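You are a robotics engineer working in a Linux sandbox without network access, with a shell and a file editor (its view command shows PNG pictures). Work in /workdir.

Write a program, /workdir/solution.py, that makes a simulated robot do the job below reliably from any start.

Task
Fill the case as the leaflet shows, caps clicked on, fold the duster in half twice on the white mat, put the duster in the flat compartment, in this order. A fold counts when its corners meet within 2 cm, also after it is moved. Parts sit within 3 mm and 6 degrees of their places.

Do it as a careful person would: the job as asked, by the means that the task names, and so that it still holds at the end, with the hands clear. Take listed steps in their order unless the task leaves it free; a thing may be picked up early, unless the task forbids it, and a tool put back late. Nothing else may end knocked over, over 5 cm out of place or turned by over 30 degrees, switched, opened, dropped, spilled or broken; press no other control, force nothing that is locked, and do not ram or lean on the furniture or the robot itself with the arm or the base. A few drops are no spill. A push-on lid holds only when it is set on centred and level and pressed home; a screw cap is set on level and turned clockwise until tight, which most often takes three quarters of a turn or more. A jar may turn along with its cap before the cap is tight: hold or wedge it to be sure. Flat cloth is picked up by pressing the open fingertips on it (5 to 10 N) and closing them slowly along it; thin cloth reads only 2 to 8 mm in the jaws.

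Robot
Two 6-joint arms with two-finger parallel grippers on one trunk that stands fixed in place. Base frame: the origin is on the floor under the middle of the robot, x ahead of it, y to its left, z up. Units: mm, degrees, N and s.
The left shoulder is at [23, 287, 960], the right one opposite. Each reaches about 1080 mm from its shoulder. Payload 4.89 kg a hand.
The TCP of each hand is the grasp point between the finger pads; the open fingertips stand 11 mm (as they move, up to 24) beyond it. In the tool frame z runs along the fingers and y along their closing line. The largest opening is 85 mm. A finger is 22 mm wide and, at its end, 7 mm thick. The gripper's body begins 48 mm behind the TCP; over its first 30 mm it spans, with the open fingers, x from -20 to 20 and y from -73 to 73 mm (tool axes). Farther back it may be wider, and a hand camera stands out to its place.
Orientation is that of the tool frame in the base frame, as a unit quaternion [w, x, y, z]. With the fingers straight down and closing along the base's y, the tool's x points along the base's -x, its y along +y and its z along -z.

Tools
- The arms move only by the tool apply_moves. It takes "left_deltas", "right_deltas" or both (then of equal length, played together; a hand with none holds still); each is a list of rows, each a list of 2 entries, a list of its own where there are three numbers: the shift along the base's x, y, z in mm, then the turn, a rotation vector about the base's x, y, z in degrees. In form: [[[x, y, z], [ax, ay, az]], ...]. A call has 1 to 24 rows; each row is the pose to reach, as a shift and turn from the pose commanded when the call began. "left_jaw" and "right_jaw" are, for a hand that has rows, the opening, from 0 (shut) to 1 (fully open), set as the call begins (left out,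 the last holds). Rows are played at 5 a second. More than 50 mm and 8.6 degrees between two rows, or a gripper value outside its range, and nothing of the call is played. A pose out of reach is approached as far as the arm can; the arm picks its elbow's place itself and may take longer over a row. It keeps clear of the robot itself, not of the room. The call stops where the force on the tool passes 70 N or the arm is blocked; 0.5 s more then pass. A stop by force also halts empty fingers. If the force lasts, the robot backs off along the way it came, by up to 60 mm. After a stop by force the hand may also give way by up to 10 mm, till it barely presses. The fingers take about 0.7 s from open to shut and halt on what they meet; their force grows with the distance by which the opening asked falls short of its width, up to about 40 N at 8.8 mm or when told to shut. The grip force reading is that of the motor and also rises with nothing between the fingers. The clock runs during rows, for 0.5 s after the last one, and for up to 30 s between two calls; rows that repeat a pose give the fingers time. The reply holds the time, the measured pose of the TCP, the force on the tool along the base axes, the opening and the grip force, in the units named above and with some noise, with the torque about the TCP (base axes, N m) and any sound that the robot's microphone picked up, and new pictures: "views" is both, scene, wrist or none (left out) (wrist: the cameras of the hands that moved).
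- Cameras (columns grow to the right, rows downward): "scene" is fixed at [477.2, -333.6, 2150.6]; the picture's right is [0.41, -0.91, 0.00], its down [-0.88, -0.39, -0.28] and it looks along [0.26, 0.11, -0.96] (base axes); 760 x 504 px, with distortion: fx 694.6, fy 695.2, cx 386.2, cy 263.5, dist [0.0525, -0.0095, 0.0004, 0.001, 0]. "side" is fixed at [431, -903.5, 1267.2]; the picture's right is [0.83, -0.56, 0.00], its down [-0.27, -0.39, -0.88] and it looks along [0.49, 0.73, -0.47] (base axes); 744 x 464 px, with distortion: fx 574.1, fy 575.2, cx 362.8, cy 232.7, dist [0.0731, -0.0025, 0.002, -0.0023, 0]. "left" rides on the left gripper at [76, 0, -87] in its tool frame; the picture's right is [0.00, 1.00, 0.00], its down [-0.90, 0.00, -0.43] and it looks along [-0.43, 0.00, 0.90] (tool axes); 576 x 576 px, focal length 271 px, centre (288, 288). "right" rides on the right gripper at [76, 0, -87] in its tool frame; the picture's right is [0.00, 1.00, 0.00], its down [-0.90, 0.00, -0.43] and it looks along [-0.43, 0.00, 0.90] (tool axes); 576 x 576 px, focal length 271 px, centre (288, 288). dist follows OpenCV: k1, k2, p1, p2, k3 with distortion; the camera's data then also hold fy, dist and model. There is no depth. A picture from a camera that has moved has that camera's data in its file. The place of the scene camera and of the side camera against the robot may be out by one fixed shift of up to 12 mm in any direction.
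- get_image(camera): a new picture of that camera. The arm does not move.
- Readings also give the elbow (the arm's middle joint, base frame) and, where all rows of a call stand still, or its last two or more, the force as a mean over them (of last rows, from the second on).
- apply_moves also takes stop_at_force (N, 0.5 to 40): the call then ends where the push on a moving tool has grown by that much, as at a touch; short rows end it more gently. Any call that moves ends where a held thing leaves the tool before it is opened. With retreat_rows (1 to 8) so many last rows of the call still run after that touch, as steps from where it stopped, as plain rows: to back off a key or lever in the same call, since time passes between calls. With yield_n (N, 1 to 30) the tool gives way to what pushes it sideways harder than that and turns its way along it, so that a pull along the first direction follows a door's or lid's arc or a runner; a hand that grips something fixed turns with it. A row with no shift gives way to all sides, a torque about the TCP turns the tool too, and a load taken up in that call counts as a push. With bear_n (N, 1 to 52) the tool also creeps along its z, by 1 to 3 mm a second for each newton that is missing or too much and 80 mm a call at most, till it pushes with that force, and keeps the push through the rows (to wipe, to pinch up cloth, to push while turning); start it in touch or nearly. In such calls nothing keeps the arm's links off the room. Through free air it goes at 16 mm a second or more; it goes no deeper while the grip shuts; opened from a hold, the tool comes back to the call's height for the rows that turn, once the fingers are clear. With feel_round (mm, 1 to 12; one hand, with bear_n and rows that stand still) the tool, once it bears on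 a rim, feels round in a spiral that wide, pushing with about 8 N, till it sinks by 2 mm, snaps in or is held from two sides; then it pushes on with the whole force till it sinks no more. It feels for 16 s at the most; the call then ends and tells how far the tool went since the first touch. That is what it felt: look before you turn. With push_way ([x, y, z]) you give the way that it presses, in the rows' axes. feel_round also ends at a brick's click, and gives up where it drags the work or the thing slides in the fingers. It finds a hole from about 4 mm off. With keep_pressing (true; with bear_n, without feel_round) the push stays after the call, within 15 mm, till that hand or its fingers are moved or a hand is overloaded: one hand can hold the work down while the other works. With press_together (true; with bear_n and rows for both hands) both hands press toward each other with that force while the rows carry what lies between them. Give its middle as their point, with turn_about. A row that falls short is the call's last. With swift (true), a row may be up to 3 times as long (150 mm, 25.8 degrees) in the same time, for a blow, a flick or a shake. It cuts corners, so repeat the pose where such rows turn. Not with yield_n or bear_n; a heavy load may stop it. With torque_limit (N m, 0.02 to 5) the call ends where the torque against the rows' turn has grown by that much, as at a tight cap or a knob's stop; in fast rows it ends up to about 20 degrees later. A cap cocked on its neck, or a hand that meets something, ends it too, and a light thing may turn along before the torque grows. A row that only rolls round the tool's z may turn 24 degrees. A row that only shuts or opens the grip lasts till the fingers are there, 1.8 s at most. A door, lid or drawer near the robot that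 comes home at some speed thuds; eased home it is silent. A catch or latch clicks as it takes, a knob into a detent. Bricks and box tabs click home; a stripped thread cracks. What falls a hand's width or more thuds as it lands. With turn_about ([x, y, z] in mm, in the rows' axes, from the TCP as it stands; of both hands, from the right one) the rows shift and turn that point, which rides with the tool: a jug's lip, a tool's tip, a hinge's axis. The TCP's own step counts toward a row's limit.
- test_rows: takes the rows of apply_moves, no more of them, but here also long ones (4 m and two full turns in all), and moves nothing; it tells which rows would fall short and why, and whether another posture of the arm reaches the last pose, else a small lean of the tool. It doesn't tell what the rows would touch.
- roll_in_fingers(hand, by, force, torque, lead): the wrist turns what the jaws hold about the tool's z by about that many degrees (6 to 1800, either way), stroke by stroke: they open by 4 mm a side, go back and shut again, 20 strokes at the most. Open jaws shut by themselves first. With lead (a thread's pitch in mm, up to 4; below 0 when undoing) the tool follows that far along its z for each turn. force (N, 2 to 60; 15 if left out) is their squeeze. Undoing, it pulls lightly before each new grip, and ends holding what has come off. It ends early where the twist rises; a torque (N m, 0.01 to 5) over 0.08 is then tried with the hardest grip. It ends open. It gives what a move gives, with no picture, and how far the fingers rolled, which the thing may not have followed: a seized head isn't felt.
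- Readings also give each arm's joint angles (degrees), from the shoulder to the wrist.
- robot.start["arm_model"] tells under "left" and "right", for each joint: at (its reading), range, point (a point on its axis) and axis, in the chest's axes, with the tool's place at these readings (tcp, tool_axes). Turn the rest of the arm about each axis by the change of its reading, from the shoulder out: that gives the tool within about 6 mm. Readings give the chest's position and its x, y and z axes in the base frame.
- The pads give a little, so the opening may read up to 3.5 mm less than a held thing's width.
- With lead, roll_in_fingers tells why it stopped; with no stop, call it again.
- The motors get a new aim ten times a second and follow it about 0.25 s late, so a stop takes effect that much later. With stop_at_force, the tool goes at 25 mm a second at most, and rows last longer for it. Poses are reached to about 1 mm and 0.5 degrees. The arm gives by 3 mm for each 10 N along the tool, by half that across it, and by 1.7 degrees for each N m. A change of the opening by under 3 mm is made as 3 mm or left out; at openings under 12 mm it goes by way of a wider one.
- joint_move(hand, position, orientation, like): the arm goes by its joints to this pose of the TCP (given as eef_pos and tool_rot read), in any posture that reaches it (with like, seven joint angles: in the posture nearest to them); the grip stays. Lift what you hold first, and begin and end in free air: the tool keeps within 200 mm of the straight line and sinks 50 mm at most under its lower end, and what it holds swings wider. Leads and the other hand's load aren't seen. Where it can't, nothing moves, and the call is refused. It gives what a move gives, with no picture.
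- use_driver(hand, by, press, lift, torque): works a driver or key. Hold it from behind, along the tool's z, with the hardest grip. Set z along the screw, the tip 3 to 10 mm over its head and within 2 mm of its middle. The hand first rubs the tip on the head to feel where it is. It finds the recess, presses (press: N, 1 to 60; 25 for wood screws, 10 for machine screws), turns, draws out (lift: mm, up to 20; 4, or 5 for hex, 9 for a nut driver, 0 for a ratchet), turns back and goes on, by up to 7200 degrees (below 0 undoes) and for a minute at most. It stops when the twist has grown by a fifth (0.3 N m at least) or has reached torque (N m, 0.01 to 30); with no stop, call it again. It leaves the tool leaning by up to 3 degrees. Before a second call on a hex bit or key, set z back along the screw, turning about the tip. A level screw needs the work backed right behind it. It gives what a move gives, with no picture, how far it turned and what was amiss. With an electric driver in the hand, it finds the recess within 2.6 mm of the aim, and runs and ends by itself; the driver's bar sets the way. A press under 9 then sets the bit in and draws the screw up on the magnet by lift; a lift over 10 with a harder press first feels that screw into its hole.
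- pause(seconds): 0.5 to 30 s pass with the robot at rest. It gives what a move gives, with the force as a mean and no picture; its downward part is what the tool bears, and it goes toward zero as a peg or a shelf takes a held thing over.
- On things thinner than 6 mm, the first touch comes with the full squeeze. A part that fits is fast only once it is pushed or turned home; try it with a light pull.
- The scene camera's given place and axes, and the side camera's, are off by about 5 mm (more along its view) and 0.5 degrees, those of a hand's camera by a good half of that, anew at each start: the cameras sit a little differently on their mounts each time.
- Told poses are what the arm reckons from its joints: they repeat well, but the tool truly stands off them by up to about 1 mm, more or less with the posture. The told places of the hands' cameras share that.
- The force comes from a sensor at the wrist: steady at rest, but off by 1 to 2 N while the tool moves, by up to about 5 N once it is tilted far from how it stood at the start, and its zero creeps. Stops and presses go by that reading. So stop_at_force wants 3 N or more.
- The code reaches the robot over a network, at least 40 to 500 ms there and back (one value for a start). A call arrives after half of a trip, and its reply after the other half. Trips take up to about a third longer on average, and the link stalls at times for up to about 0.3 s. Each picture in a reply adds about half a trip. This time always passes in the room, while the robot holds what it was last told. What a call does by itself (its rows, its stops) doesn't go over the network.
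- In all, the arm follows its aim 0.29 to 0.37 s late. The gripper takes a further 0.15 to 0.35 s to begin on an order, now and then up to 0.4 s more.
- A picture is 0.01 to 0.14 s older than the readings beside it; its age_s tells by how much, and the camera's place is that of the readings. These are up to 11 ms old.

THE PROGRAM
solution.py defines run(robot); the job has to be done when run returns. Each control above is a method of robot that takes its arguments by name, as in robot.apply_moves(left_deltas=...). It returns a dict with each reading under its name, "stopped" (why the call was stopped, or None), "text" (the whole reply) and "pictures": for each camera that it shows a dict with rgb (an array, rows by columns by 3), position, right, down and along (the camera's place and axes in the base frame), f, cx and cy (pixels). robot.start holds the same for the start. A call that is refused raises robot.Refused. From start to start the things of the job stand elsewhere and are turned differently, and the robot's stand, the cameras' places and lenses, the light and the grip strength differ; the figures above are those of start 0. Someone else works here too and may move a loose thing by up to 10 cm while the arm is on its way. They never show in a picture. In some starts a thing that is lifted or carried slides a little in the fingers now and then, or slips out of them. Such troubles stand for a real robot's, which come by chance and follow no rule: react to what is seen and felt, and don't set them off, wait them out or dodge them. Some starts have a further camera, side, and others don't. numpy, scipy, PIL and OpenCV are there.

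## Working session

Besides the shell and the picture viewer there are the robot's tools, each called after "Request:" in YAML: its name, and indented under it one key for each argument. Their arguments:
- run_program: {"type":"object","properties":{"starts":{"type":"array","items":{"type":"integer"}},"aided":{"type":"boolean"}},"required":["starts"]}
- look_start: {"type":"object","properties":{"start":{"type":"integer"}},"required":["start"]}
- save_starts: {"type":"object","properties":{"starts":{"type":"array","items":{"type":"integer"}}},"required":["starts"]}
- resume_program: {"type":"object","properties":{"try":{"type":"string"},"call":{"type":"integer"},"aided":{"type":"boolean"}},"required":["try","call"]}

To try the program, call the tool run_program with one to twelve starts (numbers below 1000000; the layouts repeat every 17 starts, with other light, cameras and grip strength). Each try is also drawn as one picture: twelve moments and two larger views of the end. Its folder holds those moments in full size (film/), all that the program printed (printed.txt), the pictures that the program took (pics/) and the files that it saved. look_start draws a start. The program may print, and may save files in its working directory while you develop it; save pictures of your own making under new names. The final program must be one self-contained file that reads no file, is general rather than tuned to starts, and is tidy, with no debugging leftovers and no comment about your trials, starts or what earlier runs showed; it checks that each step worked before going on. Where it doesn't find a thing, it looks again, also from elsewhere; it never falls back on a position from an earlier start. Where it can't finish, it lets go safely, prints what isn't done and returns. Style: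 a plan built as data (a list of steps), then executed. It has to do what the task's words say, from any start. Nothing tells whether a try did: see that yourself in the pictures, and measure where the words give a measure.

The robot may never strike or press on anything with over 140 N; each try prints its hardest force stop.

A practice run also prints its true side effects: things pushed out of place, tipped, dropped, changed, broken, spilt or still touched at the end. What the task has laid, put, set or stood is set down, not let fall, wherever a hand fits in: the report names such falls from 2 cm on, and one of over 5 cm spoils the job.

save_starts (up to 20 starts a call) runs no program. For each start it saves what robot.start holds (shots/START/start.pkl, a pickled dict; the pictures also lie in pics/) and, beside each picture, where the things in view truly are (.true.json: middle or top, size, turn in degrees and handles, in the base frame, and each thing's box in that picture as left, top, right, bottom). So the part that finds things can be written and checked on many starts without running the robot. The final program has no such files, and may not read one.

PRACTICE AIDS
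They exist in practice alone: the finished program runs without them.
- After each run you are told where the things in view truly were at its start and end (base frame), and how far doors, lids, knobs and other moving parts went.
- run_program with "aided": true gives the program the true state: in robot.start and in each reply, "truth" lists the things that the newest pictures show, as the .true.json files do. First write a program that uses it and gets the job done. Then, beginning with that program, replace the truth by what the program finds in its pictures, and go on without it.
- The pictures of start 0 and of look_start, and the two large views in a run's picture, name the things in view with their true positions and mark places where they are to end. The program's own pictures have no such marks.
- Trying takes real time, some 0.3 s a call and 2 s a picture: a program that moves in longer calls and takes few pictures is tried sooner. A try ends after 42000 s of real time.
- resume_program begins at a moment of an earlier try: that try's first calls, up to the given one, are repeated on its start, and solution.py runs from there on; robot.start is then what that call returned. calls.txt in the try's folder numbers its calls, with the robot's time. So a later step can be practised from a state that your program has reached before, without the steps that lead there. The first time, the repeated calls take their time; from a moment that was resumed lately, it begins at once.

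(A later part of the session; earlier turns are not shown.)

View /workdir/tmp/a.png

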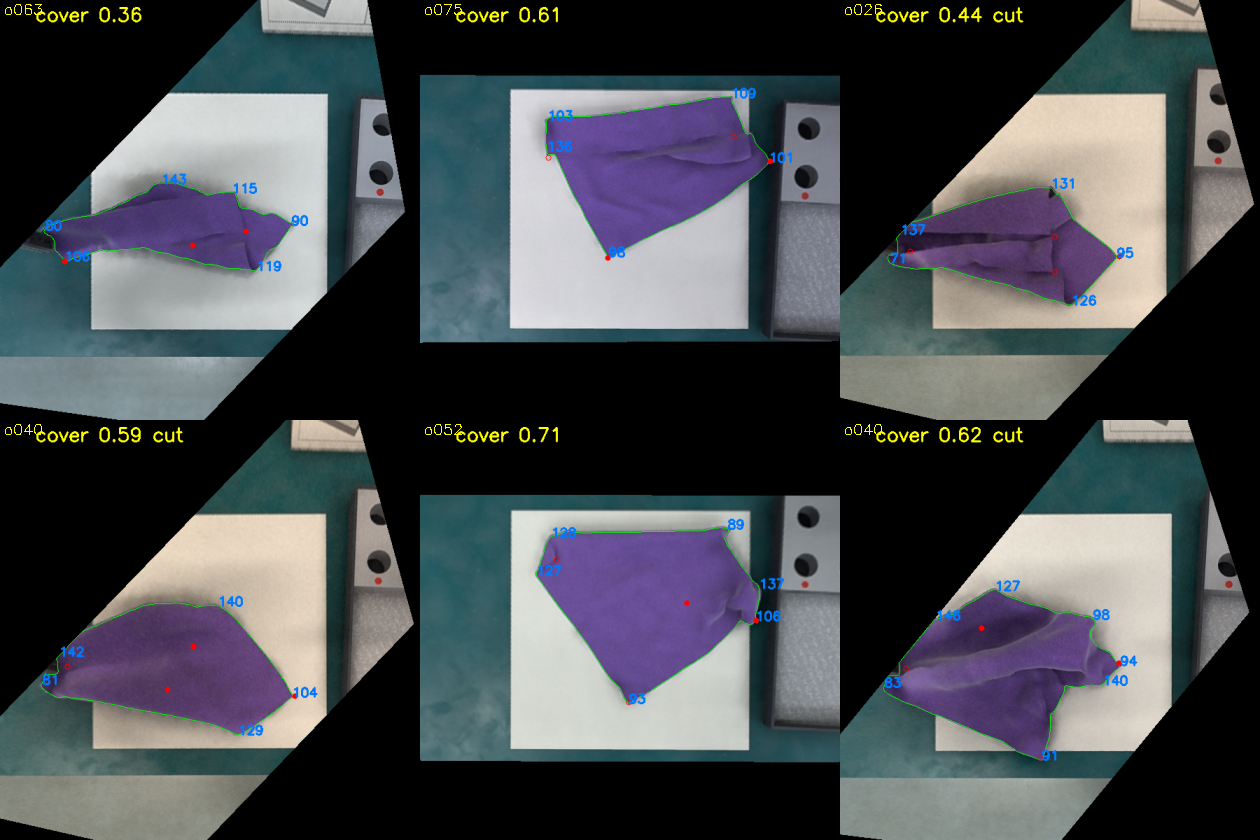

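```bash
cd /workdir/runs; python3 - <<'E'
import re,glob
for f in sorted(glob.glob('007*/log.txt')):
    L=[l for l in open(f) if l.startswith('#')]
    for i,l in enumerate(L):
        if 'pinch' in l and (i+1==len(L) or 'pinch' not in L[i+1]):
            o=[]
            for j in range(i-2,min(i+3,len(L))):
                t=int(re.search(r't=(\d+)',L[j])[1])-int(re.search(r't=(\d+)',L[j-1])[1])
                o.append('%ds %s'%(t,','.join(re.findall(r'g([\d.]+/\d+)',L[j]))))
            print(l.split()[0],re.findall(r'F\[[^\]]*\]',L[i-2]),' | '.join(o))
E
```

```text
#8 ['F[-4  3 12]'] 2s 45.2/3 | 6s 3.5/8 | 1s 3.2/7 | 3s 3.2/7 | 4s 3.2/7
#22 ['F[-2 -1 15]'] 1s 44.8/2 | 4s 0.0/30 | 1s 0.0/30 | 1s 30.0/0 | 1s 30.0/0
#31 ['F[0 0 9]'] 1s 44.5/2 | 2s 2.8/37 | 1s 2.8/37 | 4s 2.8/36 | 4s 2.8/37
#45 ['F[-4 -1 16]'] 2s 44.5/3 | 4s 2.0/36 | 1s 2.0/36 | 3s 2.0/37 | 5s 2.0/37
#59 ['F[-1  1 13]'] 1s 44.5/2 | 6s 3.2/5 | 2s 1.5/37 | 3s 1.5/37 | 5s 1.5/37
#68 ['F[-4  0 11]'] 3s 44.8/2 | 3s 2.8/37 | 1s 2.0/37 | 3s 1.5/36,2.0/37 | 3s 1.5/37,2.0/36
#80 ['F[2 1 9]', 'F[-4 -8 12]'] 2s 42.8/0,45.2/3 | 6s 2.0/10,1.5/37 | 1s 2.0/10,1.5/37 | 4s 2.0/10,2.0/37 | 4s 2.0/9,1.5/37
#8 ['F[ 0  1 10]'] 2s 44.9/2 | 7s 6.8/4 | 2s 2.4/40 | 3s 2.4/40 | 4s 2.4/40
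#22 ['F[-2  0  9]'] 1s 44.9/2 | 7s 2.4/11 | 1s 1.9/11 | 3s 1.9/11 | 5s 1.9/10
#36 ['F[-4  0 15]'] 2s 44.9/2 | 3s 1.9/41 | 1s 1.9/41 | 3s 1.9/40 | 4s 1.9/41
#45 ['F[-3 -2 14]'] 2s 44.4/2 | 6s 1.9/13 | 1s 1.9/14 | 4s 1.9/41,1.9/14 | 3s 1.9/41,1.9/14
#57 ['F[ 0  2 11]'] 2s 44.9/2 | 4s 1.9/41 | 1s 1.9/41 | 4s 1.9/41 | 4s 1.9/42
#71 ['F[-2  0  9]'] 1s 44.4/2 | 6s 2.4/9 | 2s 1.9/8 | 3s 1.9/7 | 5s 1.9/7
#85 ['F[-2  0 11]'] 1s 44.4/1 | 6s 2.4/17 | 2s 2.4/17 | 3s 2.4/16 | 4s 2.4/16
#8 ['F[-2  3 13]'] 2s 45.1/3 | 5s 2.9/11 | 2s 2.4/10 | 3s 2.4/10 | 4s 2.4/10
#22 ['F[-1  1 14]'] 2s 45.1/2 | 6s 2.9/9 | 1s 2.4/9 | 3s 2.4/8 | 4s 2.4/8
#36 ['F[-4 -1 16]'] 2s 44.4/4 | 6s 1.9/12 | 2s 1.9/12 | 3s 1.9/12 | 4s 1.9/12
#50 ['F[-4  1 14]'] 1s 44.9/2 | 6s 3.6/7 | 2s 1.7/38 | 3s 1.7/38 | 4s 1.7/38
#64 ['F[ 1  2 11]'] 2s 44.9/3 | 6s 3.1/6 | 1s 3.1/6 | 3s 3.1/5 | 4s 3.1/6
#78 ['F[-3  0 15]'] 1s 44.9/2 | 6s 2.4/7 | 1s 1.9/7 | 3s 1.9/6 | 5s 2.4/6
#87 ['F[-2 -4 13]'] 1s 44.4/2 | 6s 6.5/4 | 2s 1.9/34 | 3s 2.4/7,1.9/34 | 3s 2.4/7,1.9/35
```

```bash
cd /workdir && ls -la . src exp tmp runs && cat build.sh
```

```text
.:
total 76
drwxr-xr-x  9 agent agent  4096 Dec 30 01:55 .
drwxr-xr-x 22 root  root   4096 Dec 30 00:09 ..
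-rwxr-xr-x  1 agent agent   339 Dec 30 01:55 build.sh
drwxr-xr-x  2 agent agent  4096 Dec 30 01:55 exp
drwxr-xr-x  2 agent agent  4096 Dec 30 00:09 pics
drwxr-xr-x 15 agent agent  4096 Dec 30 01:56 runs
drwxr-xr-x 19 agent agent  4096 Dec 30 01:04 shots
-rw-r--r--  1 agent agent 29824 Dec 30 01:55 solution.py
drwxr-xr-x  2 agent agent  4096 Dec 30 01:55 src
drwxr-xr-x  3 agent agent  4096 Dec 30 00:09 start0
drwxr-xr-x  2 agent agent  4096 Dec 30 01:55 tmp

exp:
total 40
drwxr-xr-x 2 agent agent 4096 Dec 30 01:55 .
drwxr-xr-x 9 agent agent 4096 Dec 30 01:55 ..
-rw-r--r-- 1 agent agent 2970 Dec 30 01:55 dev.py
-rw-r--r-- 1 agent agent  989 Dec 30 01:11 e1.py
-rw-r--r-- 1 agent agent  987 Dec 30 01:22 e2.py
-rw-r--r-- 1 agent agent  921 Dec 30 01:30 e3.py
-rw-r--r-- 1 agent agent  851 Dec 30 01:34 e4.py
-rw-r--r-- 1 agent agent 4266 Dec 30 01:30 lib0.py
-rw-r--r-- 1 agent agent  174 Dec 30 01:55 x_spread.py

runs:
total 60
drwxr-xr-x 15 agent agent 4096 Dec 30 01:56 .
drwxr-xr-x  9 agent agent 4096 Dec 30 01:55 ..
drwxr-xr-x  4 agent agent 4096 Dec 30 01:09 002_start1
drwxr-xr-x  4 agent agent 4096 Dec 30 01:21 003_start1
drwxr-xr-x  4 agent agent 4096 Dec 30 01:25 004_start12
drwxr-xr-x  4 agent agent 4096 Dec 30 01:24 004_start2
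drwxr-xr-x  4 agent agent 4096 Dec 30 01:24 004_start4
drwxr-xr-x  4 agent agent 4096 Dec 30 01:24 004_start7
drwxr-xr-x  4 agent agent 4096 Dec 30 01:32 005_start2
drwxr-xr-x  4 agent agent 4096 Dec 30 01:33 005_start4
drwxr-xr-x  4 agent agent 4096 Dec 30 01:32 005_start7
drwxr-xr-x  4 agent agent 4096 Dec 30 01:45 006_start2
drwxr-xr-x  4 agent agent 4096 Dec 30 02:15 007_start14
drwxr-xr-x  4 agent agent 4096 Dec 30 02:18 007_start2
drwxr-xr-x  4 agent agent 4096 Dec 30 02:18 007_start7

src:
total 40
drwxr-xr-x 2 agent agent  4096 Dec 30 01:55 .
drwxr-xr-x 9 agent agent  4096 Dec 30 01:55 ..
-rw-r--r-- 1 agent agent  3788 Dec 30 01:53 a_base.py
-rw-r--r-- 1 agent agent  9277 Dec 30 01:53 b_rig.py
-rw-r--r-- 1 agent agent 13615 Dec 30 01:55 e_cloth.py

tmp:
total 10672
drwxr-xr-x 2 agent agent    4096 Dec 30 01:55 .
drwxr-xr-x 9 agent agent    4096 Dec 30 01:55 ..
-rw-r--r-- 1 agent agent  874714 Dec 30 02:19 a.png
-rw-r--r-- 1 agent agent  810771 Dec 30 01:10 b.png
-rw-r--r-- 1 agent agent     860 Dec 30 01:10 cams.py
-rw-r--r-- 1 agent agent    1700 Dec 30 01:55 fake.py
-rw-r--r-- 1 agent agent    1398 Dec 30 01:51 geo.py
-rw-r--r-- 1 agent agent 3160215 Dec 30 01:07 m0.png
-rw-r--r-- 1 agent agent 2645497 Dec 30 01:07 m12.png
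-rw-r--r-- 1 agent agent 3392577 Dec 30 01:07 m6.png
-rw-r--r-- 1 agent agent     618 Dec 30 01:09 mont.py
-rw-r--r-- 1 agent agent    1109 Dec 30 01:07 montage.py
-rw-r--r-- 1 agent agent    1073 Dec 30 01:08 reach.py
-rw-r--r-- 1 agent agent     407 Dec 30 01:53 t1.py
#!/bin/bash
# ./build.sh            -> clean program ; ./build.sh exp/x.py -> with dev hooks (+ experiment overriding run)
cd /workdir
if [ -z "$1" ]; then cat src/*.py > solution.py; else cat src/*.py exp/dev.py "$@" > solution.py; fi
python3 -c "exec(compile(open('solution.py').read(),'solution.py','exec'))" && wc -l solution.py; date
```

```bash
cd /workdir && cat src/a_base.py src/b_rig.py
```

```text
"""Fill the eyepiece case, click the caps on, fold the duster twice and put it away."""
import itertools

import cv2
import numpy as np
from scipy.optimize import least_squares
from scipy.spatial.transform import Rotation

LEFT, RIGHT = "left", "right"
HANDS = (LEFT, RIGHT)
UP = np.array([0.0, 0.0, 1.0])
JAW_MAX = 85.0
CAMERA = np.array([76.0, 0.0, -87.0])  # hand camera in the tool frame
TIP = 24.0  # how far the shut fingertips stand beyond the TCP


class Trouble(Exception):
    """A step cannot be finished."""


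# ---------------------------------------------------------------- geometry

def vec(*values):
    return np.array(values, float)


def at(xy, z):
    return vec(xy[0], xy[1], z)


def norm(v):
    return float(np.linalg.norm(v))


def unit(v):
    return np.asarray(v, float) / max(norm(v), 1e-9)


def heading(angle):
    return vec(np.cos(np.radians(angle)), np.sin(np.radians(angle)))


def bearing(v):
    return float(np.degrees(np.arctan2(v[1], v[0])))


def wrap(angle, period=360.0):
    return (angle + period / 2) % period - period / 2


def cross2(a, b):
    return a[..., 0] * b[..., 1] - a[..., 1] * b[..., 0]


def turn(axis, angle):
    return Rotation.from_euler(axis, angle, degrees=True)


def tool(yaw=0.0, lean=0.0):
    """Fingers down, closing across the bearing `yaw`, their tips leaning towards it by `lean`."""
    return turn("z", yaw) * turn("y", -lean) * Rotation.from_quat([0, 1, 0, 0])


# ---------------------------------------------------------------- arm

class Arm:
    """Reach of one arm, from the robot's own arm model."""

    def __init__(self, model, chest):
        points = np.array(model["point"], float)
        axes = np.array(model["axis"], float)
        tcp = np.array(model["tcp"], float)
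        along = np.array(model["tool_axes"], float)[2]
        flat = lambda v: v - axes[1] * (v @ axes[1])
        self.base = points[0] + chest
        self.upper = norm(flat(points[3] - points[1]))
        self.fore = norm(flat(points[4] - points[3]))
        self.hand = float((tcp - points[5]) @ along)
        wrist = tcp - self.hand * along
        self.knuckle = norm(wrist - points[5])
        self.offset = float((wrist - points[0]) @ axes[1])

    def plane(self, position, rotation):
        """Bearing of the arm's plane and the distance from the shoulder to the forearm's end."""
        along = rotation.apply(UP)
        wrist = position - self.hand * along - self.base
        radius = max(norm(wrist[:2]), abs(self.offset) + 1)
        azimuth = bearing(wrist) - np.degrees(np.arcsin(self.offset / radius))
        normal = at(heading(azimuth + 90), 0)
        end = wrist - self.offset * normal - self.knuckle * unit(np.cross(along, normal))
        return azimuth, norm(end)

    def slack(self, position, rotation):
        """Millimetres by which the arm falls short of being stretched out at this pose."""
        return self.upper + self.fore - self.plane(position, rotation)[1]

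    def radial(self, position):
        return bearing(np.asarray(position)[:2] - self.base[:2])

    def eased(self, position, rotation, slack=18.0):
        """The rotation, leaned outwards no more than it takes to reach the position."""
        axis = at(heading(self.radial(position) - 90), 0)
        for lean in range(0, 62, 2):
            leaned = Rotation.from_rotvec(axis * lean, degrees=True) * rotation
            if self.slack(position, leaned) >= slack:
                break
        return leaned

    def twist(self, position, rotation):
        """Turn of the last wrist joint, 0 with the camera towards the shoulder."""
        normal = at(heading(self.plane(position, rotation)[0] + 90), 0)
        local = rotation.inv().apply(normal)
        return float(np.degrees(np.arctan2(-local[0], local[1])))


# ---------------------------------------------------------------- cameras

class View:
    """One picture with the camera's place and lens."""

    def __init__(self, picture, mount=None):
        self.rgb = np.ascontiguousarray(picture["rgb"])
        self.told_position = np.array(picture["position"], float)
        told = np.column_stack([picture[k] for k in ("right", "down", "along")])
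        self.told_axes = Rotation.from_matrix(told).as_matrix()
        self.focal = vec(picture["f"], picture.get("fy", picture["f"]))
        self.centre = vec(picture["cx"], picture["cy"]) - 0.5
        self.dist = np.array(picture.get("dist", np.zeros(5)), float)
        self.on_hand = mount is not None
        self.correct(np.zeros(6) if mount is None else mount)

    def correct(self, mount):
        """Apply a shift (mm) and a turn (degrees) of the camera, both in its own axes."""
        self.position = self.told_position + self.told_axes @ mount[:3]
        self.axes = self.told_axes @ Rotation.from_rotvec(mount[3:], degrees=True).as_matrix()

    def project(self, points):
        local = (np.asarray(points, float) - self.position) @ self.axes
        depth = np.maximum(local[..., 2], 1.0)
        x, y = np.clip(local[..., 0] / depth, -2, 2), np.clip(local[..., 1] / depth, -2, 2)
        k1, k2, p1, p2, k3 = self.dist
        r2 = x * x + y * y
        gain = 1 + r2 * (k1 + r2 * (k2 + r2 * k3))
        bent = np.stack([x * gain + 2 * p1 * x * y + p2 * (r2 + 2 * x * x),
                         y * gain + 2 * p2 * x * y + p1 * (r2 + 2 * y * y)], -1)
        return bent * self.focal + self.centre

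    def on_plane(self, pixels, z):
        """Where the rays through the pixels meet the height z."""
        pixels = np.asarray(pixels, float)
        scaled = ((pixels - self.centre) / self.focal).reshape(-1, 1, 2)
        ideal = cv2.undistortPoints(scaled, np.eye(3), self.dist).reshape(pixels.shape)
        rays = np.concatenate([ideal, np.ones_like(ideal[..., :1])], -1) @ self.axes.T
        return self.position + rays * ((z - self.position[2]) / rays[..., 2])[..., None]

    def sees(self, pixels, margin=2):
        """Whether pixels lie in the picture and clear of the camera's own gripper."""
        rows, columns = self.rgb.shape[:2]
        lowest = self.centre[1] + 0.11 * self.focal[1] if self.on_hand else rows
        return ((pixels[..., 0] >= margin) & (pixels[..., 0] < columns - 1 - margin)
                & (pixels[..., 1] >= margin) & (pixels[..., 1] < lowest - 1 - margin))

    def sample(self, pixels, image=None):
        image = self.rgb if image is None else image
        grid = np.asarray(pixels, np.float32)
        flat = grid.reshape(-1, grid.shape[-2] if grid.ndim > 1 else 1, 2)
        values = cv2.remap(image, flat, None, cv2.INTER_LINEAR, borderMode=cv2.BORDER_REPLICATE)
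        return values.reshape(grid.shape[:-1] + image.shape[2:])


class Plan:
    """A picture redrawn as a ground plan at one height; columns run along x, rows along y."""

    def __init__(self, view, middle, half, z, scale=1.0):
        self.origin = np.asarray(middle[:2], float) - half
        self.scale = scale
        xs, ys = (np.arange(0, 2 * h, scale) for h in np.broadcast_to(half, 2))
        x, y = np.meshgrid(xs + self.origin[0], ys + self.origin[1])
        pixels = view.project(np.stack([x, y, np.full_like(x, z)], -1))
        self.seen = view.sees(pixels)
        self.rgb = view.sample(pixels, view.rgb.astype(np.float32)) * self.seen[..., None]

    def place(self, cells):
        return self.origin + np.asarray(cells, float) * self.scale

    def cell(self, places):
        return (np.asarray(places, float)[..., :2] - self.origin) / self.scale


# ---------------------------------------------------------------- motion

class Rig:
    """The robot's controls, with absolute poses and the latest readings."""

    def __init__(self, robot):
        self.robot = robot
        self.reading = robot.start
        chest = np.array(robot.start["chest position"], float)
        self.arms = {hand: Arm(robot.start["arm_model"][hand], chest) for hand in HANDS}
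        self.mounts = {hand: np.zeros(6) for hand in HANDS}

    def position(self, hand):
        return np.array(self.reading[hand + "_eef_pos"], float)

    def rotation(self, hand):
        w, x, y, z = self.reading[hand + "_tool_rot"]
        return Rotation.from_quat([x, y, z, w])

    def force(self, hand):
        return np.array(self.reading[hand + "_contact_force"], float)

    def gap(self, hand):
        return float(self.reading[hand + "_finger_gap"])

    def call(self, control, **arguments):
        reply = getattr(self.robot, control)(**arguments)
        if LEFT + "_eef_pos" in reply:
            self.reading = reply
        return reply

    def view(self, camera):
        reply = self.call("get_image", camera=camera)
        return View(reply["pictures"][camera], self.mounts.get(camera))

    def turning(self, hand, start, end):
        """Rotation along a leg as a function of its fraction, never through the wrist's stop."""
        first, last = (self.arms[hand].twist(*pose) for pose in (start, end))
        roll = first - last if abs(first - last) > 130 else 0.0
        rest = (end[1] * turn("z", -roll) * start[1].inv()).as_rotvec()
        angle = abs(roll) + np.degrees(norm(rest))
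        return angle, lambda f: Rotation.from_rotvec(rest * f) * start[1] * turn("z", roll * f)

    def move(self, paths, jaw=None, step=46.0, spin=8.0, dwell=0, **options):
        """Take each hand through its list of (position, rotation); None keeps either as it is.

        Returns why the robot stopped early, or None.
        """
        rows = {hand: [] for hand in paths}
        now = {hand: (self.position(hand), self.rotation(hand)) for hand in paths}
        for leg in zip(*paths.values()):
            ends = {hand: (now[hand][0] if p is None else np.asarray(p, float),
                           now[hand][1] if r is None else r) for hand, (p, r) in zip(paths, leg)}
            turns = {hand: self.turning(hand, now[hand], ends[hand]) for hand in paths}
            count = max(max(norm(ends[h][0] - now[h][0]) / step, turns[h][0] / spin) for h in paths)
            count = max(1, int(np.ceil(count - 1e-6)))
            for hand in paths:
                shift = ends[hand][0] - now[hand][0]
                rows[hand] += [(now[hand][0] + shift * i / count, turns[hand][1](i / count))
                               for i in range(1, count + 1)]
            now = ends
        for poses in rows.values():
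            poses += poses[-1:] * dwell
        total = len(next(iter(rows.values())))
        size = int(np.ceil(total / np.ceil(total / 24)))
        origins = {hand: (self.position(hand), self.rotation(hand)) for hand in paths}
        for first in range(0, total, size):
            arguments = dict(options)
            for hand, poses in rows.items():
                p0, r0 = poses[first - 1] if first else origins[hand]
                arguments[hand + "_deltas"] = [
                    [(p - p0).tolist(), (r * r0.inv()).as_rotvec(degrees=True).tolist()]
                    for p, r in poses[first:first + size]]
                opening = jaw.get(hand) if isinstance(jaw, dict) else jaw
                if opening is not None:
                    arguments[hand + "_jaw"] = float(np.clip(opening / JAW_MAX, 0, 1))
            stopped = self.call("apply_moves", **arguments)["stopped"]
            if stopped:
                return stopped
        return None

    def go(self, hand, position=None, rotation=None, **options):
        return self.move({hand: [(position, rotation)]}, **options)

    def shift(self, hands, by, **options):
        return self.move({hand: [(self.position(hand) + by, None)] for hand in hands}, **options)

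    def stay(self, hands, **options):
        return self.move({hand: [(None, None)] for hand in hands}, **options)

    def travel(self, goals, level, **options):
        """Go to each hand's (position, rotation), sideways only at or above the height `level`."""
        paths = {}
        for hand, (position, rotation) in goals.items():
            arm, here, held = self.arms[hand], self.position(hand), self.rotation(hand)
            rise, above = at(here, max(here[2], level)), at(position, max(position[2], level))
            paths[hand] = [(rise, arm.eased(rise, held, 8)), (above, arm.eased(above, rotation, 8)),
                           (position, rotation)]
        stands = {hand: [self.position(hand)] + [p for p, _ in path] for hand, path in paths.items()}
        legs = [i for i in range(3) if i == 1 or any(norm(s[i + 1] - s[i]) > 1 for s in stands.values())]
        return self.move({hand: [path[i] for i in legs] for hand, path in paths.items()}, **options)

    def viewpoint(self, hand, target, distance, yaw, lean=0.0):
        """Tool pose that has the target in the middle of the free part of the hand's picture."""
        ray = turn("y", -6).apply(UP)
        for extra in range(0, 45, 3):
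            rotation = tool(yaw, lean + extra)
            position = target - rotation.apply(CAMERA + ray * distance)
            if self.arms[hand].slack(position, rotation) > 15:
                break
        return position, rotation
```

```bash
cd /workdir && cat src/e_cloth.py exp/dev.py exp/x_spread.py
```

```text
# ---------------------------------------------------------------- the duster's outline

SIDE = 270.0  # side of the duster
MAT = 336.0


def purple_mask(plan):
    rgb = cv2.GaussianBlur(plan.rgb, (0, 0), 0.8)
    grey = rgb.min(-1)
    white = np.median(rgb[plan.seen & (grey >= np.percentile(grey[plan.seen], 93))], axis=0)
    r, g, b = np.moveaxis(rgb * (200 / np.maximum(white, 1)), -1, 0)
    mask = (((r + b) / 2 - g) > 0.16 * (g + 25)) & (r > 0.97 * g) & (b > 1.08 * g) & (r < 1.25 * b)
    mask = cv2.morphologyEx((mask & plan.seen).astype(np.uint8), cv2.MORPH_CLOSE, np.ones((3, 3)))
    return mask


class Outline:
    """The duster's silhouette on the table, counter-clockwise in steps of 1 mm."""

    def __init__(self, plan):
        self.plan = plan
        contours, _ = cv2.findContours(purple_mask(plan), cv2.RETR_EXTERNAL, cv2.CHAIN_APPROX_NONE)
        largest = max(contours, key=cv2.contourArea, default=None)
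        if largest is None or cv2.contourArea(largest) * plan.scale ** 2 < 2500:
            raise Trouble("the duster is not in view")
        hidden = cv2.dilate((~plan.seen).astype(np.uint8), np.ones((5, 5)))
        self.whole = not hidden[largest[:, 0, 1], largest[:, 0, 0]].any()
        points = plan.place(largest[:, 0])
        if cross2(points, np.roll(points, -1, 0)).sum() < 0:
            points = points[::-1]
        points = np.mean([np.roll(points, k, 0) for k in (-2, -1, 0, 1, 2)], axis=0)
        loop = np.vstack([points, points[:1]])
        run = np.concatenate([[0], np.cumsum(np.linalg.norm(np.diff(loop, axis=0), axis=1))])
        marks = np.arange(0, run[-1], 1.0)
        self.points = np.column_stack([np.interp(marks, run, loop[:, k]) for k in (0, 1)])
        moments = cv2.moments(self.points.astype(np.float32))
        self.cover = moments["m00"] / SIDE ** 2
        self.middle = vec(moments["m10"], moments["m01"]) / moments["m00"]
        ahead, behind = (np.roll(self.points, k, 0) - self.points for k in (-28, 28))
        self.angles = np.degrees(np.arctan2(cross2(ahead, behind), (ahead * behind).sum(1))) % 360
        lowest = np.min([np.roll(self.angles, k) for k in range(-20, 21)], axis=0)
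        self.tips = [int(i) for i in np.flatnonzero((self.angles == lowest) & (self.angles < 152))]

    def point(self, index):
        return self.points[index % len(self.points)]

    def stretch(self, first, last):
        """The points from one index counter-clockwise to another."""
        return self.point(np.arange(first, first + (last - first) % len(self.points) + 1))

    def inward(self, index):
        ahead = unit(self.point(index + 28) - self.point(index))
        return heading(bearing(ahead) + self.angles[index % len(self.points)] / 2)

    def bulge(self, first, last):
        """How far the outline between two indices strays from the straight line."""
        points = self.stretch(first, last)
        return float(np.abs(cross2(unit(points[-1] - points[0]), points - points[0])).max())

    def ends(self):
        """The two tips that lie farthest apart."""
        hull = cv2.convexHull(self.points.astype(np.float32), returnPoints=False)[:, 0]
        spans = np.linalg.norm(self.points[hull][:, None] - self.points[hull][None], axis=2)
        return [int(hull[i]) for i in np.unravel_index(spans.argmax(), spans.shape)]

    def free_edge(self):
        """The two tips most likely to be the ends of one of the duster's own edges, or None."""
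        best = (np.inf, None)
        for first, last in itertools.permutations(self.tips, 2):
            length = norm(self.point(first) - self.point(last)) / SIDE
            angles = self.angles[[first, last]]
            if 0.91 < length < 1.04 and self.bulge(first, last) < 22 and angles.max() < 112:
                doubt = (np.abs(angles - 92).sum() + self.bulge(first, last)
                         + 300 * abs(length - 0.985))
                best = min(best, (doubt, (first, last)))
        return best[1] if best[0] < 75 else None

    def box(self):
        """Corners (counter-clockwise) of the rectangle round the outline, and the share it fills."""
        rectangle = cv2.minAreaRect(self.points.astype(np.float32))
        corners = cv2.boxPoints(rectangle).astype(float)
        return corners, self.cover * SIDE ** 2 / (rectangle[1][0] * rectangle[1][1])

    def is_flat(self):
        corners, fill = self.box()
        gaps = [np.linalg.norm(self.points - corner, axis=1).min() for corner in corners]
        return self.cover > 0.92 and fill > 0.93 and max(gaps) < 14


# ---------------------------------------------------------------- handling the duster

class Duster:
    """Spreads, folds and moves the duster on the mat."""

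    def __init__(self, rig, mat):
        self.rig = rig
        self.mat = mat
        self.floor = mat[2]
        self.clear = self.floor + 150

    def look(self, hand=LEFT, target=None, distance=390):
        rig = self.rig
        target = self.mat if target is None else at(target, self.floor)
        yaw = 0.0 if hand == LEFT else rig.arms[hand].radial(target)
        rig.travel({hand: rig.viewpoint(hand, target, distance, yaw)}, self.clear)
        return Outline(Plan(rig.view(hand), self.mat, 340, self.floor + 2))

    def park(self):
        """Take the right hand out of the way, above the table beside the case."""
        spot = at(self.mat[:2] + (-130, -420), self.floor + 230)
        if norm(self.rig.position(RIGHT) - spot) > 20:
            self.rig.travel({RIGHT: (spot, tool(0))}, self.clear + 30)

    def grip_pose(self, hand, spot, closing):
        """Pose with the shut fingertips on the mat at the spot, closing along a direction."""
        arm = self.rig.arms[hand]
        options = []
        for side, swing, lean in itertools.product((90, -90), (0, 15, -15, 30, -30, 45, -45),
                                                   (0, 8, -8, 16, -16, 24, -24, 32, -32)):
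            yaw = bearing(closing) + side + swing
            rotation = tool(yaw, lean)
            tips = at(spot, self.floor + 11 * abs(np.sin(np.radians(lean))))
            position = tips - rotation.apply(UP) * TIP
            camera = position + rotation.apply(CAMERA)
            twist = abs(arm.twist(position, rotation))
            if arm.slack(position, rotation) < 12 or twist > 150 or camera[2] < self.floor + 60:
                continue
            over_case = camera[1] < self.mat[1] - 170 and camera[2] < self.floor + 150
            by_leaflet = camera[0] > self.mat[0] + 165
            cost = abs(swing) + 1.5 * abs(lean) + twist / 30 + 200 * (over_case + by_leaflet)
            options.append((cost, len(options), position, rotation))
        if not options:
            raise Trouble("the duster lies out of reach")
        return min(options)[2:]

    def pinch(self, grips, opening=44, force=12):
        """Pinch the cloth at each hand's (spot, closing direction); returns whether all hold it."""
        rig = self.rig
        poses = {hand: self.grip_pose(hand, *grip) for hand, grip in grips.items()}
        rig.travel({hand: (p + UP * 45, r) for hand, (p, r) in poses.items()}, self.clear, jaw=opening)
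        rig.move({hand: [(p + UP * 1.5, r)] for hand, (p, r) in poses.items()}, step=22)
        rig.stay(grips, bear_n=force, dwell=2)
        rig.stay(grips, bear_n=force, dwell=1, jaw=0)
        rig.shift(grips, UP * 14, step=8)
        return all(rig.gap(hand) > 0.45 for hand in grips)

    def let_go(self, hands, away=None):
        rig = self.rig
        rig.stay(hands, jaw=30, dwell=1)
        rig.shift(hands, UP * 60 + (0 if away is None else at(away, 0)), step=30)

    def carry(self, paths, **options):
        """Move the fingertips along (point, rotation) paths; returns whether the cloth stayed in."""
        rig = self.rig
        poses = {}
        for hand, path in paths.items():
            poses[hand] = []
            for point, rotation in path:
                rotation = rig.arms[hand].eased(point - rotation.apply(UP) * TIP, rotation, 25)
                poses[hand].append((point - rotation.apply(UP) * TIP, rotation))
        stopped = rig.move(poses, **options)
        return not stopped and all(rig.gap(hand) > 0.45 for hand in paths)

    def tips(self, hand):
        return self.rig.position(hand) + self.rig.rotation(hand).apply(UP) * TIP

    def yaw(self, hand):
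        return bearing(self.rig.rotation(hand).apply(vec(0, 1, 0))) - 90

    def trail(self, outline, tip):
        """Hang the duster from one tip and lay it out along the mat; the left hand keeps hold."""
        inward = outline.inward(tip)
        if not self.pinch({LEFT: (outline.point(tip) + inward * 24, inward)}):
            return False
        x, y = self.mat[:2] + (-55, -165)
        here, held = self.tips(LEFT), tool(0)
        return self.carry({LEFT: [(at(here, self.floor + 150), tool(self.yaw(LEFT))),
                                  (vec(x, y + 30, self.floor + 400), held)]}, dwell=2) and \
            self.carry({LEFT: [(vec(x, y, self.floor + 375), held),
                               (vec(x, y + 375, self.floor + 18), held)]}, step=36)

    def drape(self, span, drop):
        """Lift the duster in both hands, `span` apart, and lay it down away from the robot."""
        now = {hand: self.tips(hand) for hand in HANDS}
        swing = wrap(90 - bearing(now[LEFT] - now[RIGHT]))
        middle = (now[LEFT] + now[RIGHT]) / 2
        held = {hand: self.yaw(hand) for hand in HANDS}
        goal = self.mat[:2] + (-15, -15)
        start, end = goal - (drop - 110, 0), goal + (112, 0)
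        start[0] = max(start[0], self.mat[0] - 175)
        top = self.floor + drop + 25

        def row(centre, z, fraction, width):
            across = heading(90 - swing * (1 - fraction)) * width / 2
            return {hand: (at(centre[:2] + across * sign, z),
                           tool(self.rig.arms[hand].radial(centre) + np.clip(
                               wrap(held[hand] + swing * fraction - self.rig.arms[hand].radial(centre)), -150, 150)))
                    for hand, sign in zip(HANDS, (1, -1))}

        def follow(rows, **options):
            return self.carry({hand: [r[hand] for r in rows] for hand in HANDS}, **options)

        first = norm(now[LEFT] - now[RIGHT])
        rows = [row(middle, self.floor + 130, 0, first)]
        rows += [row(middle[:2] + (start - middle[:2]) * f, self.floor + 130 + (top - self.floor - 130) * f,
                     f, first + (span - first) * f) for f in (0.34, 0.67, 1)]
        return follow(rows, dwell=3) and follow([row(start + (15, 0), top - 25, 1, span),
                                                 row(end, self.floor + 14, 1, span)], step=34)

    def sort_hands(self, first, second):
        """Share two (spot, closing) grips between the hands so that the arms do not cross."""
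        leftward = heading(self.rig.arms[RIGHT].radial(self.mat) / 2 + 50)
        if (first[0] - second[0]) @ leftward < 0:
            first, second = second, first
        return {LEFT: first, RIGHT: second}

    def edge_grips(self, a, b, margin=17, depth=30):
        """Grips inside both ends of the edge from a to b, which has the cloth on its left."""
        along = unit(b - a)
        inward = heading(bearing(along) + 90)
        return self.sort_hands((a + along * margin + inward * depth, inward),
                               (b - along * margin + inward * depth, inward))

    def open_by_edge(self, outline, edge):
        a, b = (outline.point(i) for i in edge)
        sharpest = outline.angles[list(edge)].min()
        grips = self.edge_grips(a, b, 17 + 30 / np.tan(np.radians(np.clip(sharpest, 55, 90))))
        span = norm(grips[LEFT][0] - grips[RIGHT][0])
        if self.pinch(grips):
            self.drape(span, SIDE - 20)
        self.let_go(HANDS)

    def open_kite(self):
        """With a corner in the left hand, take an edge in the right and lay two corners free."""
        corner = self.tips(LEFT)[:2]
        outline = self.look(RIGHT, corner - (0, 230), 330)
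        tail = int(np.linalg.norm(outline.points - corner, axis=1).argmax())
        if norm(outline.point(tail) - corner) < 1.18 * SIDE:
            return False
        reach = {way: next((n for n in range(30, 130) if outline.bulge(*(tail, tail + way * n)[::way]) > 5), 130)
                 for way in (1, -1)}
        way = max(reach, key=reach.get)
        index = tail + way * int(np.clip(reach[way] - 25, 70, 100))
        inward = heading(bearing(outline.point(index + 15) - outline.point(index - 15)) + 90)
        spot = outline.point(index) + inward * 26
        if self.pinch({RIGHT: (spot, inward)}):
            self.drape(norm(spot - corner) + 5, 240)
        self.let_go(HANDS)
        return True

    def spread(self):
        """Work the crumpled duster flat: by a tip, then by a corner and an edge, then by two corners."""
        for _ in range(ROUNDS):
            self.park()
            outline = self.look()
            if outline.is_flat():
                return outline
            edge = outline.free_edge() if outline.cover > 0.4 else None
            if edge:
                self.open_by_edge(outline, edge)
                continue
            tip = min(outline.ends(), key=lambda i: outline.point(i)[1])
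            near = [i for i in outline.tips if norm(outline.point(i) - outline.point(tip)) < 35]
            tip = min(near, key=lambda i: outline.angles[i], default=tip)
            if not (self.trail(outline, tip) and self.open_kite()):
                self.let_go([LEFT])
        raise Trouble("the duster could not be spread out")
ROUNDS = 6


# ================================================================ dev hooks (not part of the final program)
import time, pickle, os, traceback, sys
T0=time.time(); DEV={'n':0,'truth':None,'img':0}
def P(*a):
    with open('log.txt','a') as f: print(*a,file=f)
def thing(name):
    r=[t for t in (DEV['truth'] or []) if t['name']==name]
    return r[0] if r else None
def true_corners():
    d=thing('duster'); return None if d is None else np.array(d['own_corners'])
_init=Rig.__init__
def _rinit(s,robot):
    if 'arm_model' not in robot.start:
        st=pickle.load(open('/workdir/shots/1/start.pkl','rb')); robot.start['arm_model']=st['arm_model']
    DEV['truth']=robot.start.get('truth'); _init(s,robot)
Rig.__init__=_rinit
_call=Rig.call
def _c(s,control,**a):
    r=_call(s,control,**a); DEV['n']+=1
    if r.get('truth'): DEV['truth']=r['truth']
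    fr=[f.name for f in traceback.extract_stack()[:-1] if f.name not in('move','go','shift','stay','travel','view','run','<module>','follow','_c','wrapped')][-2:]
    hs=[h for h in HANDS if h+'_deltas' in a or a.get('hand')==h]
    ex=[l for l in r['text'].split('\n') if not l.startswith(('left_','right_','chest','t:','left joints','right joints')) and l.strip() and control!='get_image']
    d=thing('duster') if DEV.get('cloth') else None
    P('#%d t=%.0f r=%.0f'%(DEV['n'],s.reading['t'],time.time()-T0),'/'.join(fr),control if control!='apply_moves' else '',*['%s%s F%s g%.1f/%.0f'%(h[0],s.position(h),s.force(h).round(0).astype(int),s.gap(h),s.reading[h+'_gripper_force']) for h in hs],
      '' if d is None else '%s %.2f'%(str(np.array(d['own_corners']).astype(int).tolist()).replace(' ',''),d['lies_open']),' | '.join(ex)[:260])
    return r
Rig.call=_c
if 'Outline' in globals():
    _oi=Outline.__init__
    def _o(s,plan,*a,**k):
        name='o%03d'%DEV['n']; C=true_corners()
        im=np.clip(plan.rgb[:,:,::-1]*(215/np.percentile(plan.rgb,97)),0,255).astype(np.uint8).copy()
        pickle.dump(dict(rgb=plan.rgb.astype(np.uint8),seen=plan.seen,origin=plan.origin,scale=plan.scale,true=C),open(name+'.pkl','wb'))
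        try: _oi(s,plan,*a,**k)
        except Trouble: cv2.imwrite(name+'.png',im); raise
        cv2.polylines(im,[plan.cell(s.points).round().astype(np.int32)],True,(0,255,0),1)
        if C is not None:
            for i,c in enumerate(C): cv2.circle(im,tuple(plan.cell(c).round().astype(int).tolist()),4,(0,0,255),-1 if c[2]<747 else 1)
        im=np.ascontiguousarray(im.transpose(1,0,2)[::-1,::-1]); H,W=im.shape[:2]
        for i in s.tips:
            x,y=plan.cell(s.point(i)); cv2.putText(im,'%d'%s.angles[i],(int(W-y),int(H-x)),0,0.6,(255,120,0),2)
        cv2.putText(im,'cover %.2f %s'%(s.cover,'' if s.whole else 'cut'),(90,70),0,0.9,(0,255,255),2)
        cv2.imwrite(name+'.png',im[40:-40,40:-40]); P('OUTLINE',name,'cover %.3f'%s.cover,'whole',s.whole,'tips',[(s.point(i).round().astype(int).tolist(),int(s.angles[i])) for i in s.tips])
    Outline.__init__=_o
def run(robot):
    rig=Rig(robot); DEV['cloth']=1
    d=Duster(rig,np.array(thing('white mat')['top']))
    try: d.spread(); print('FLAT')
    except Trouble as e: print(e)
```

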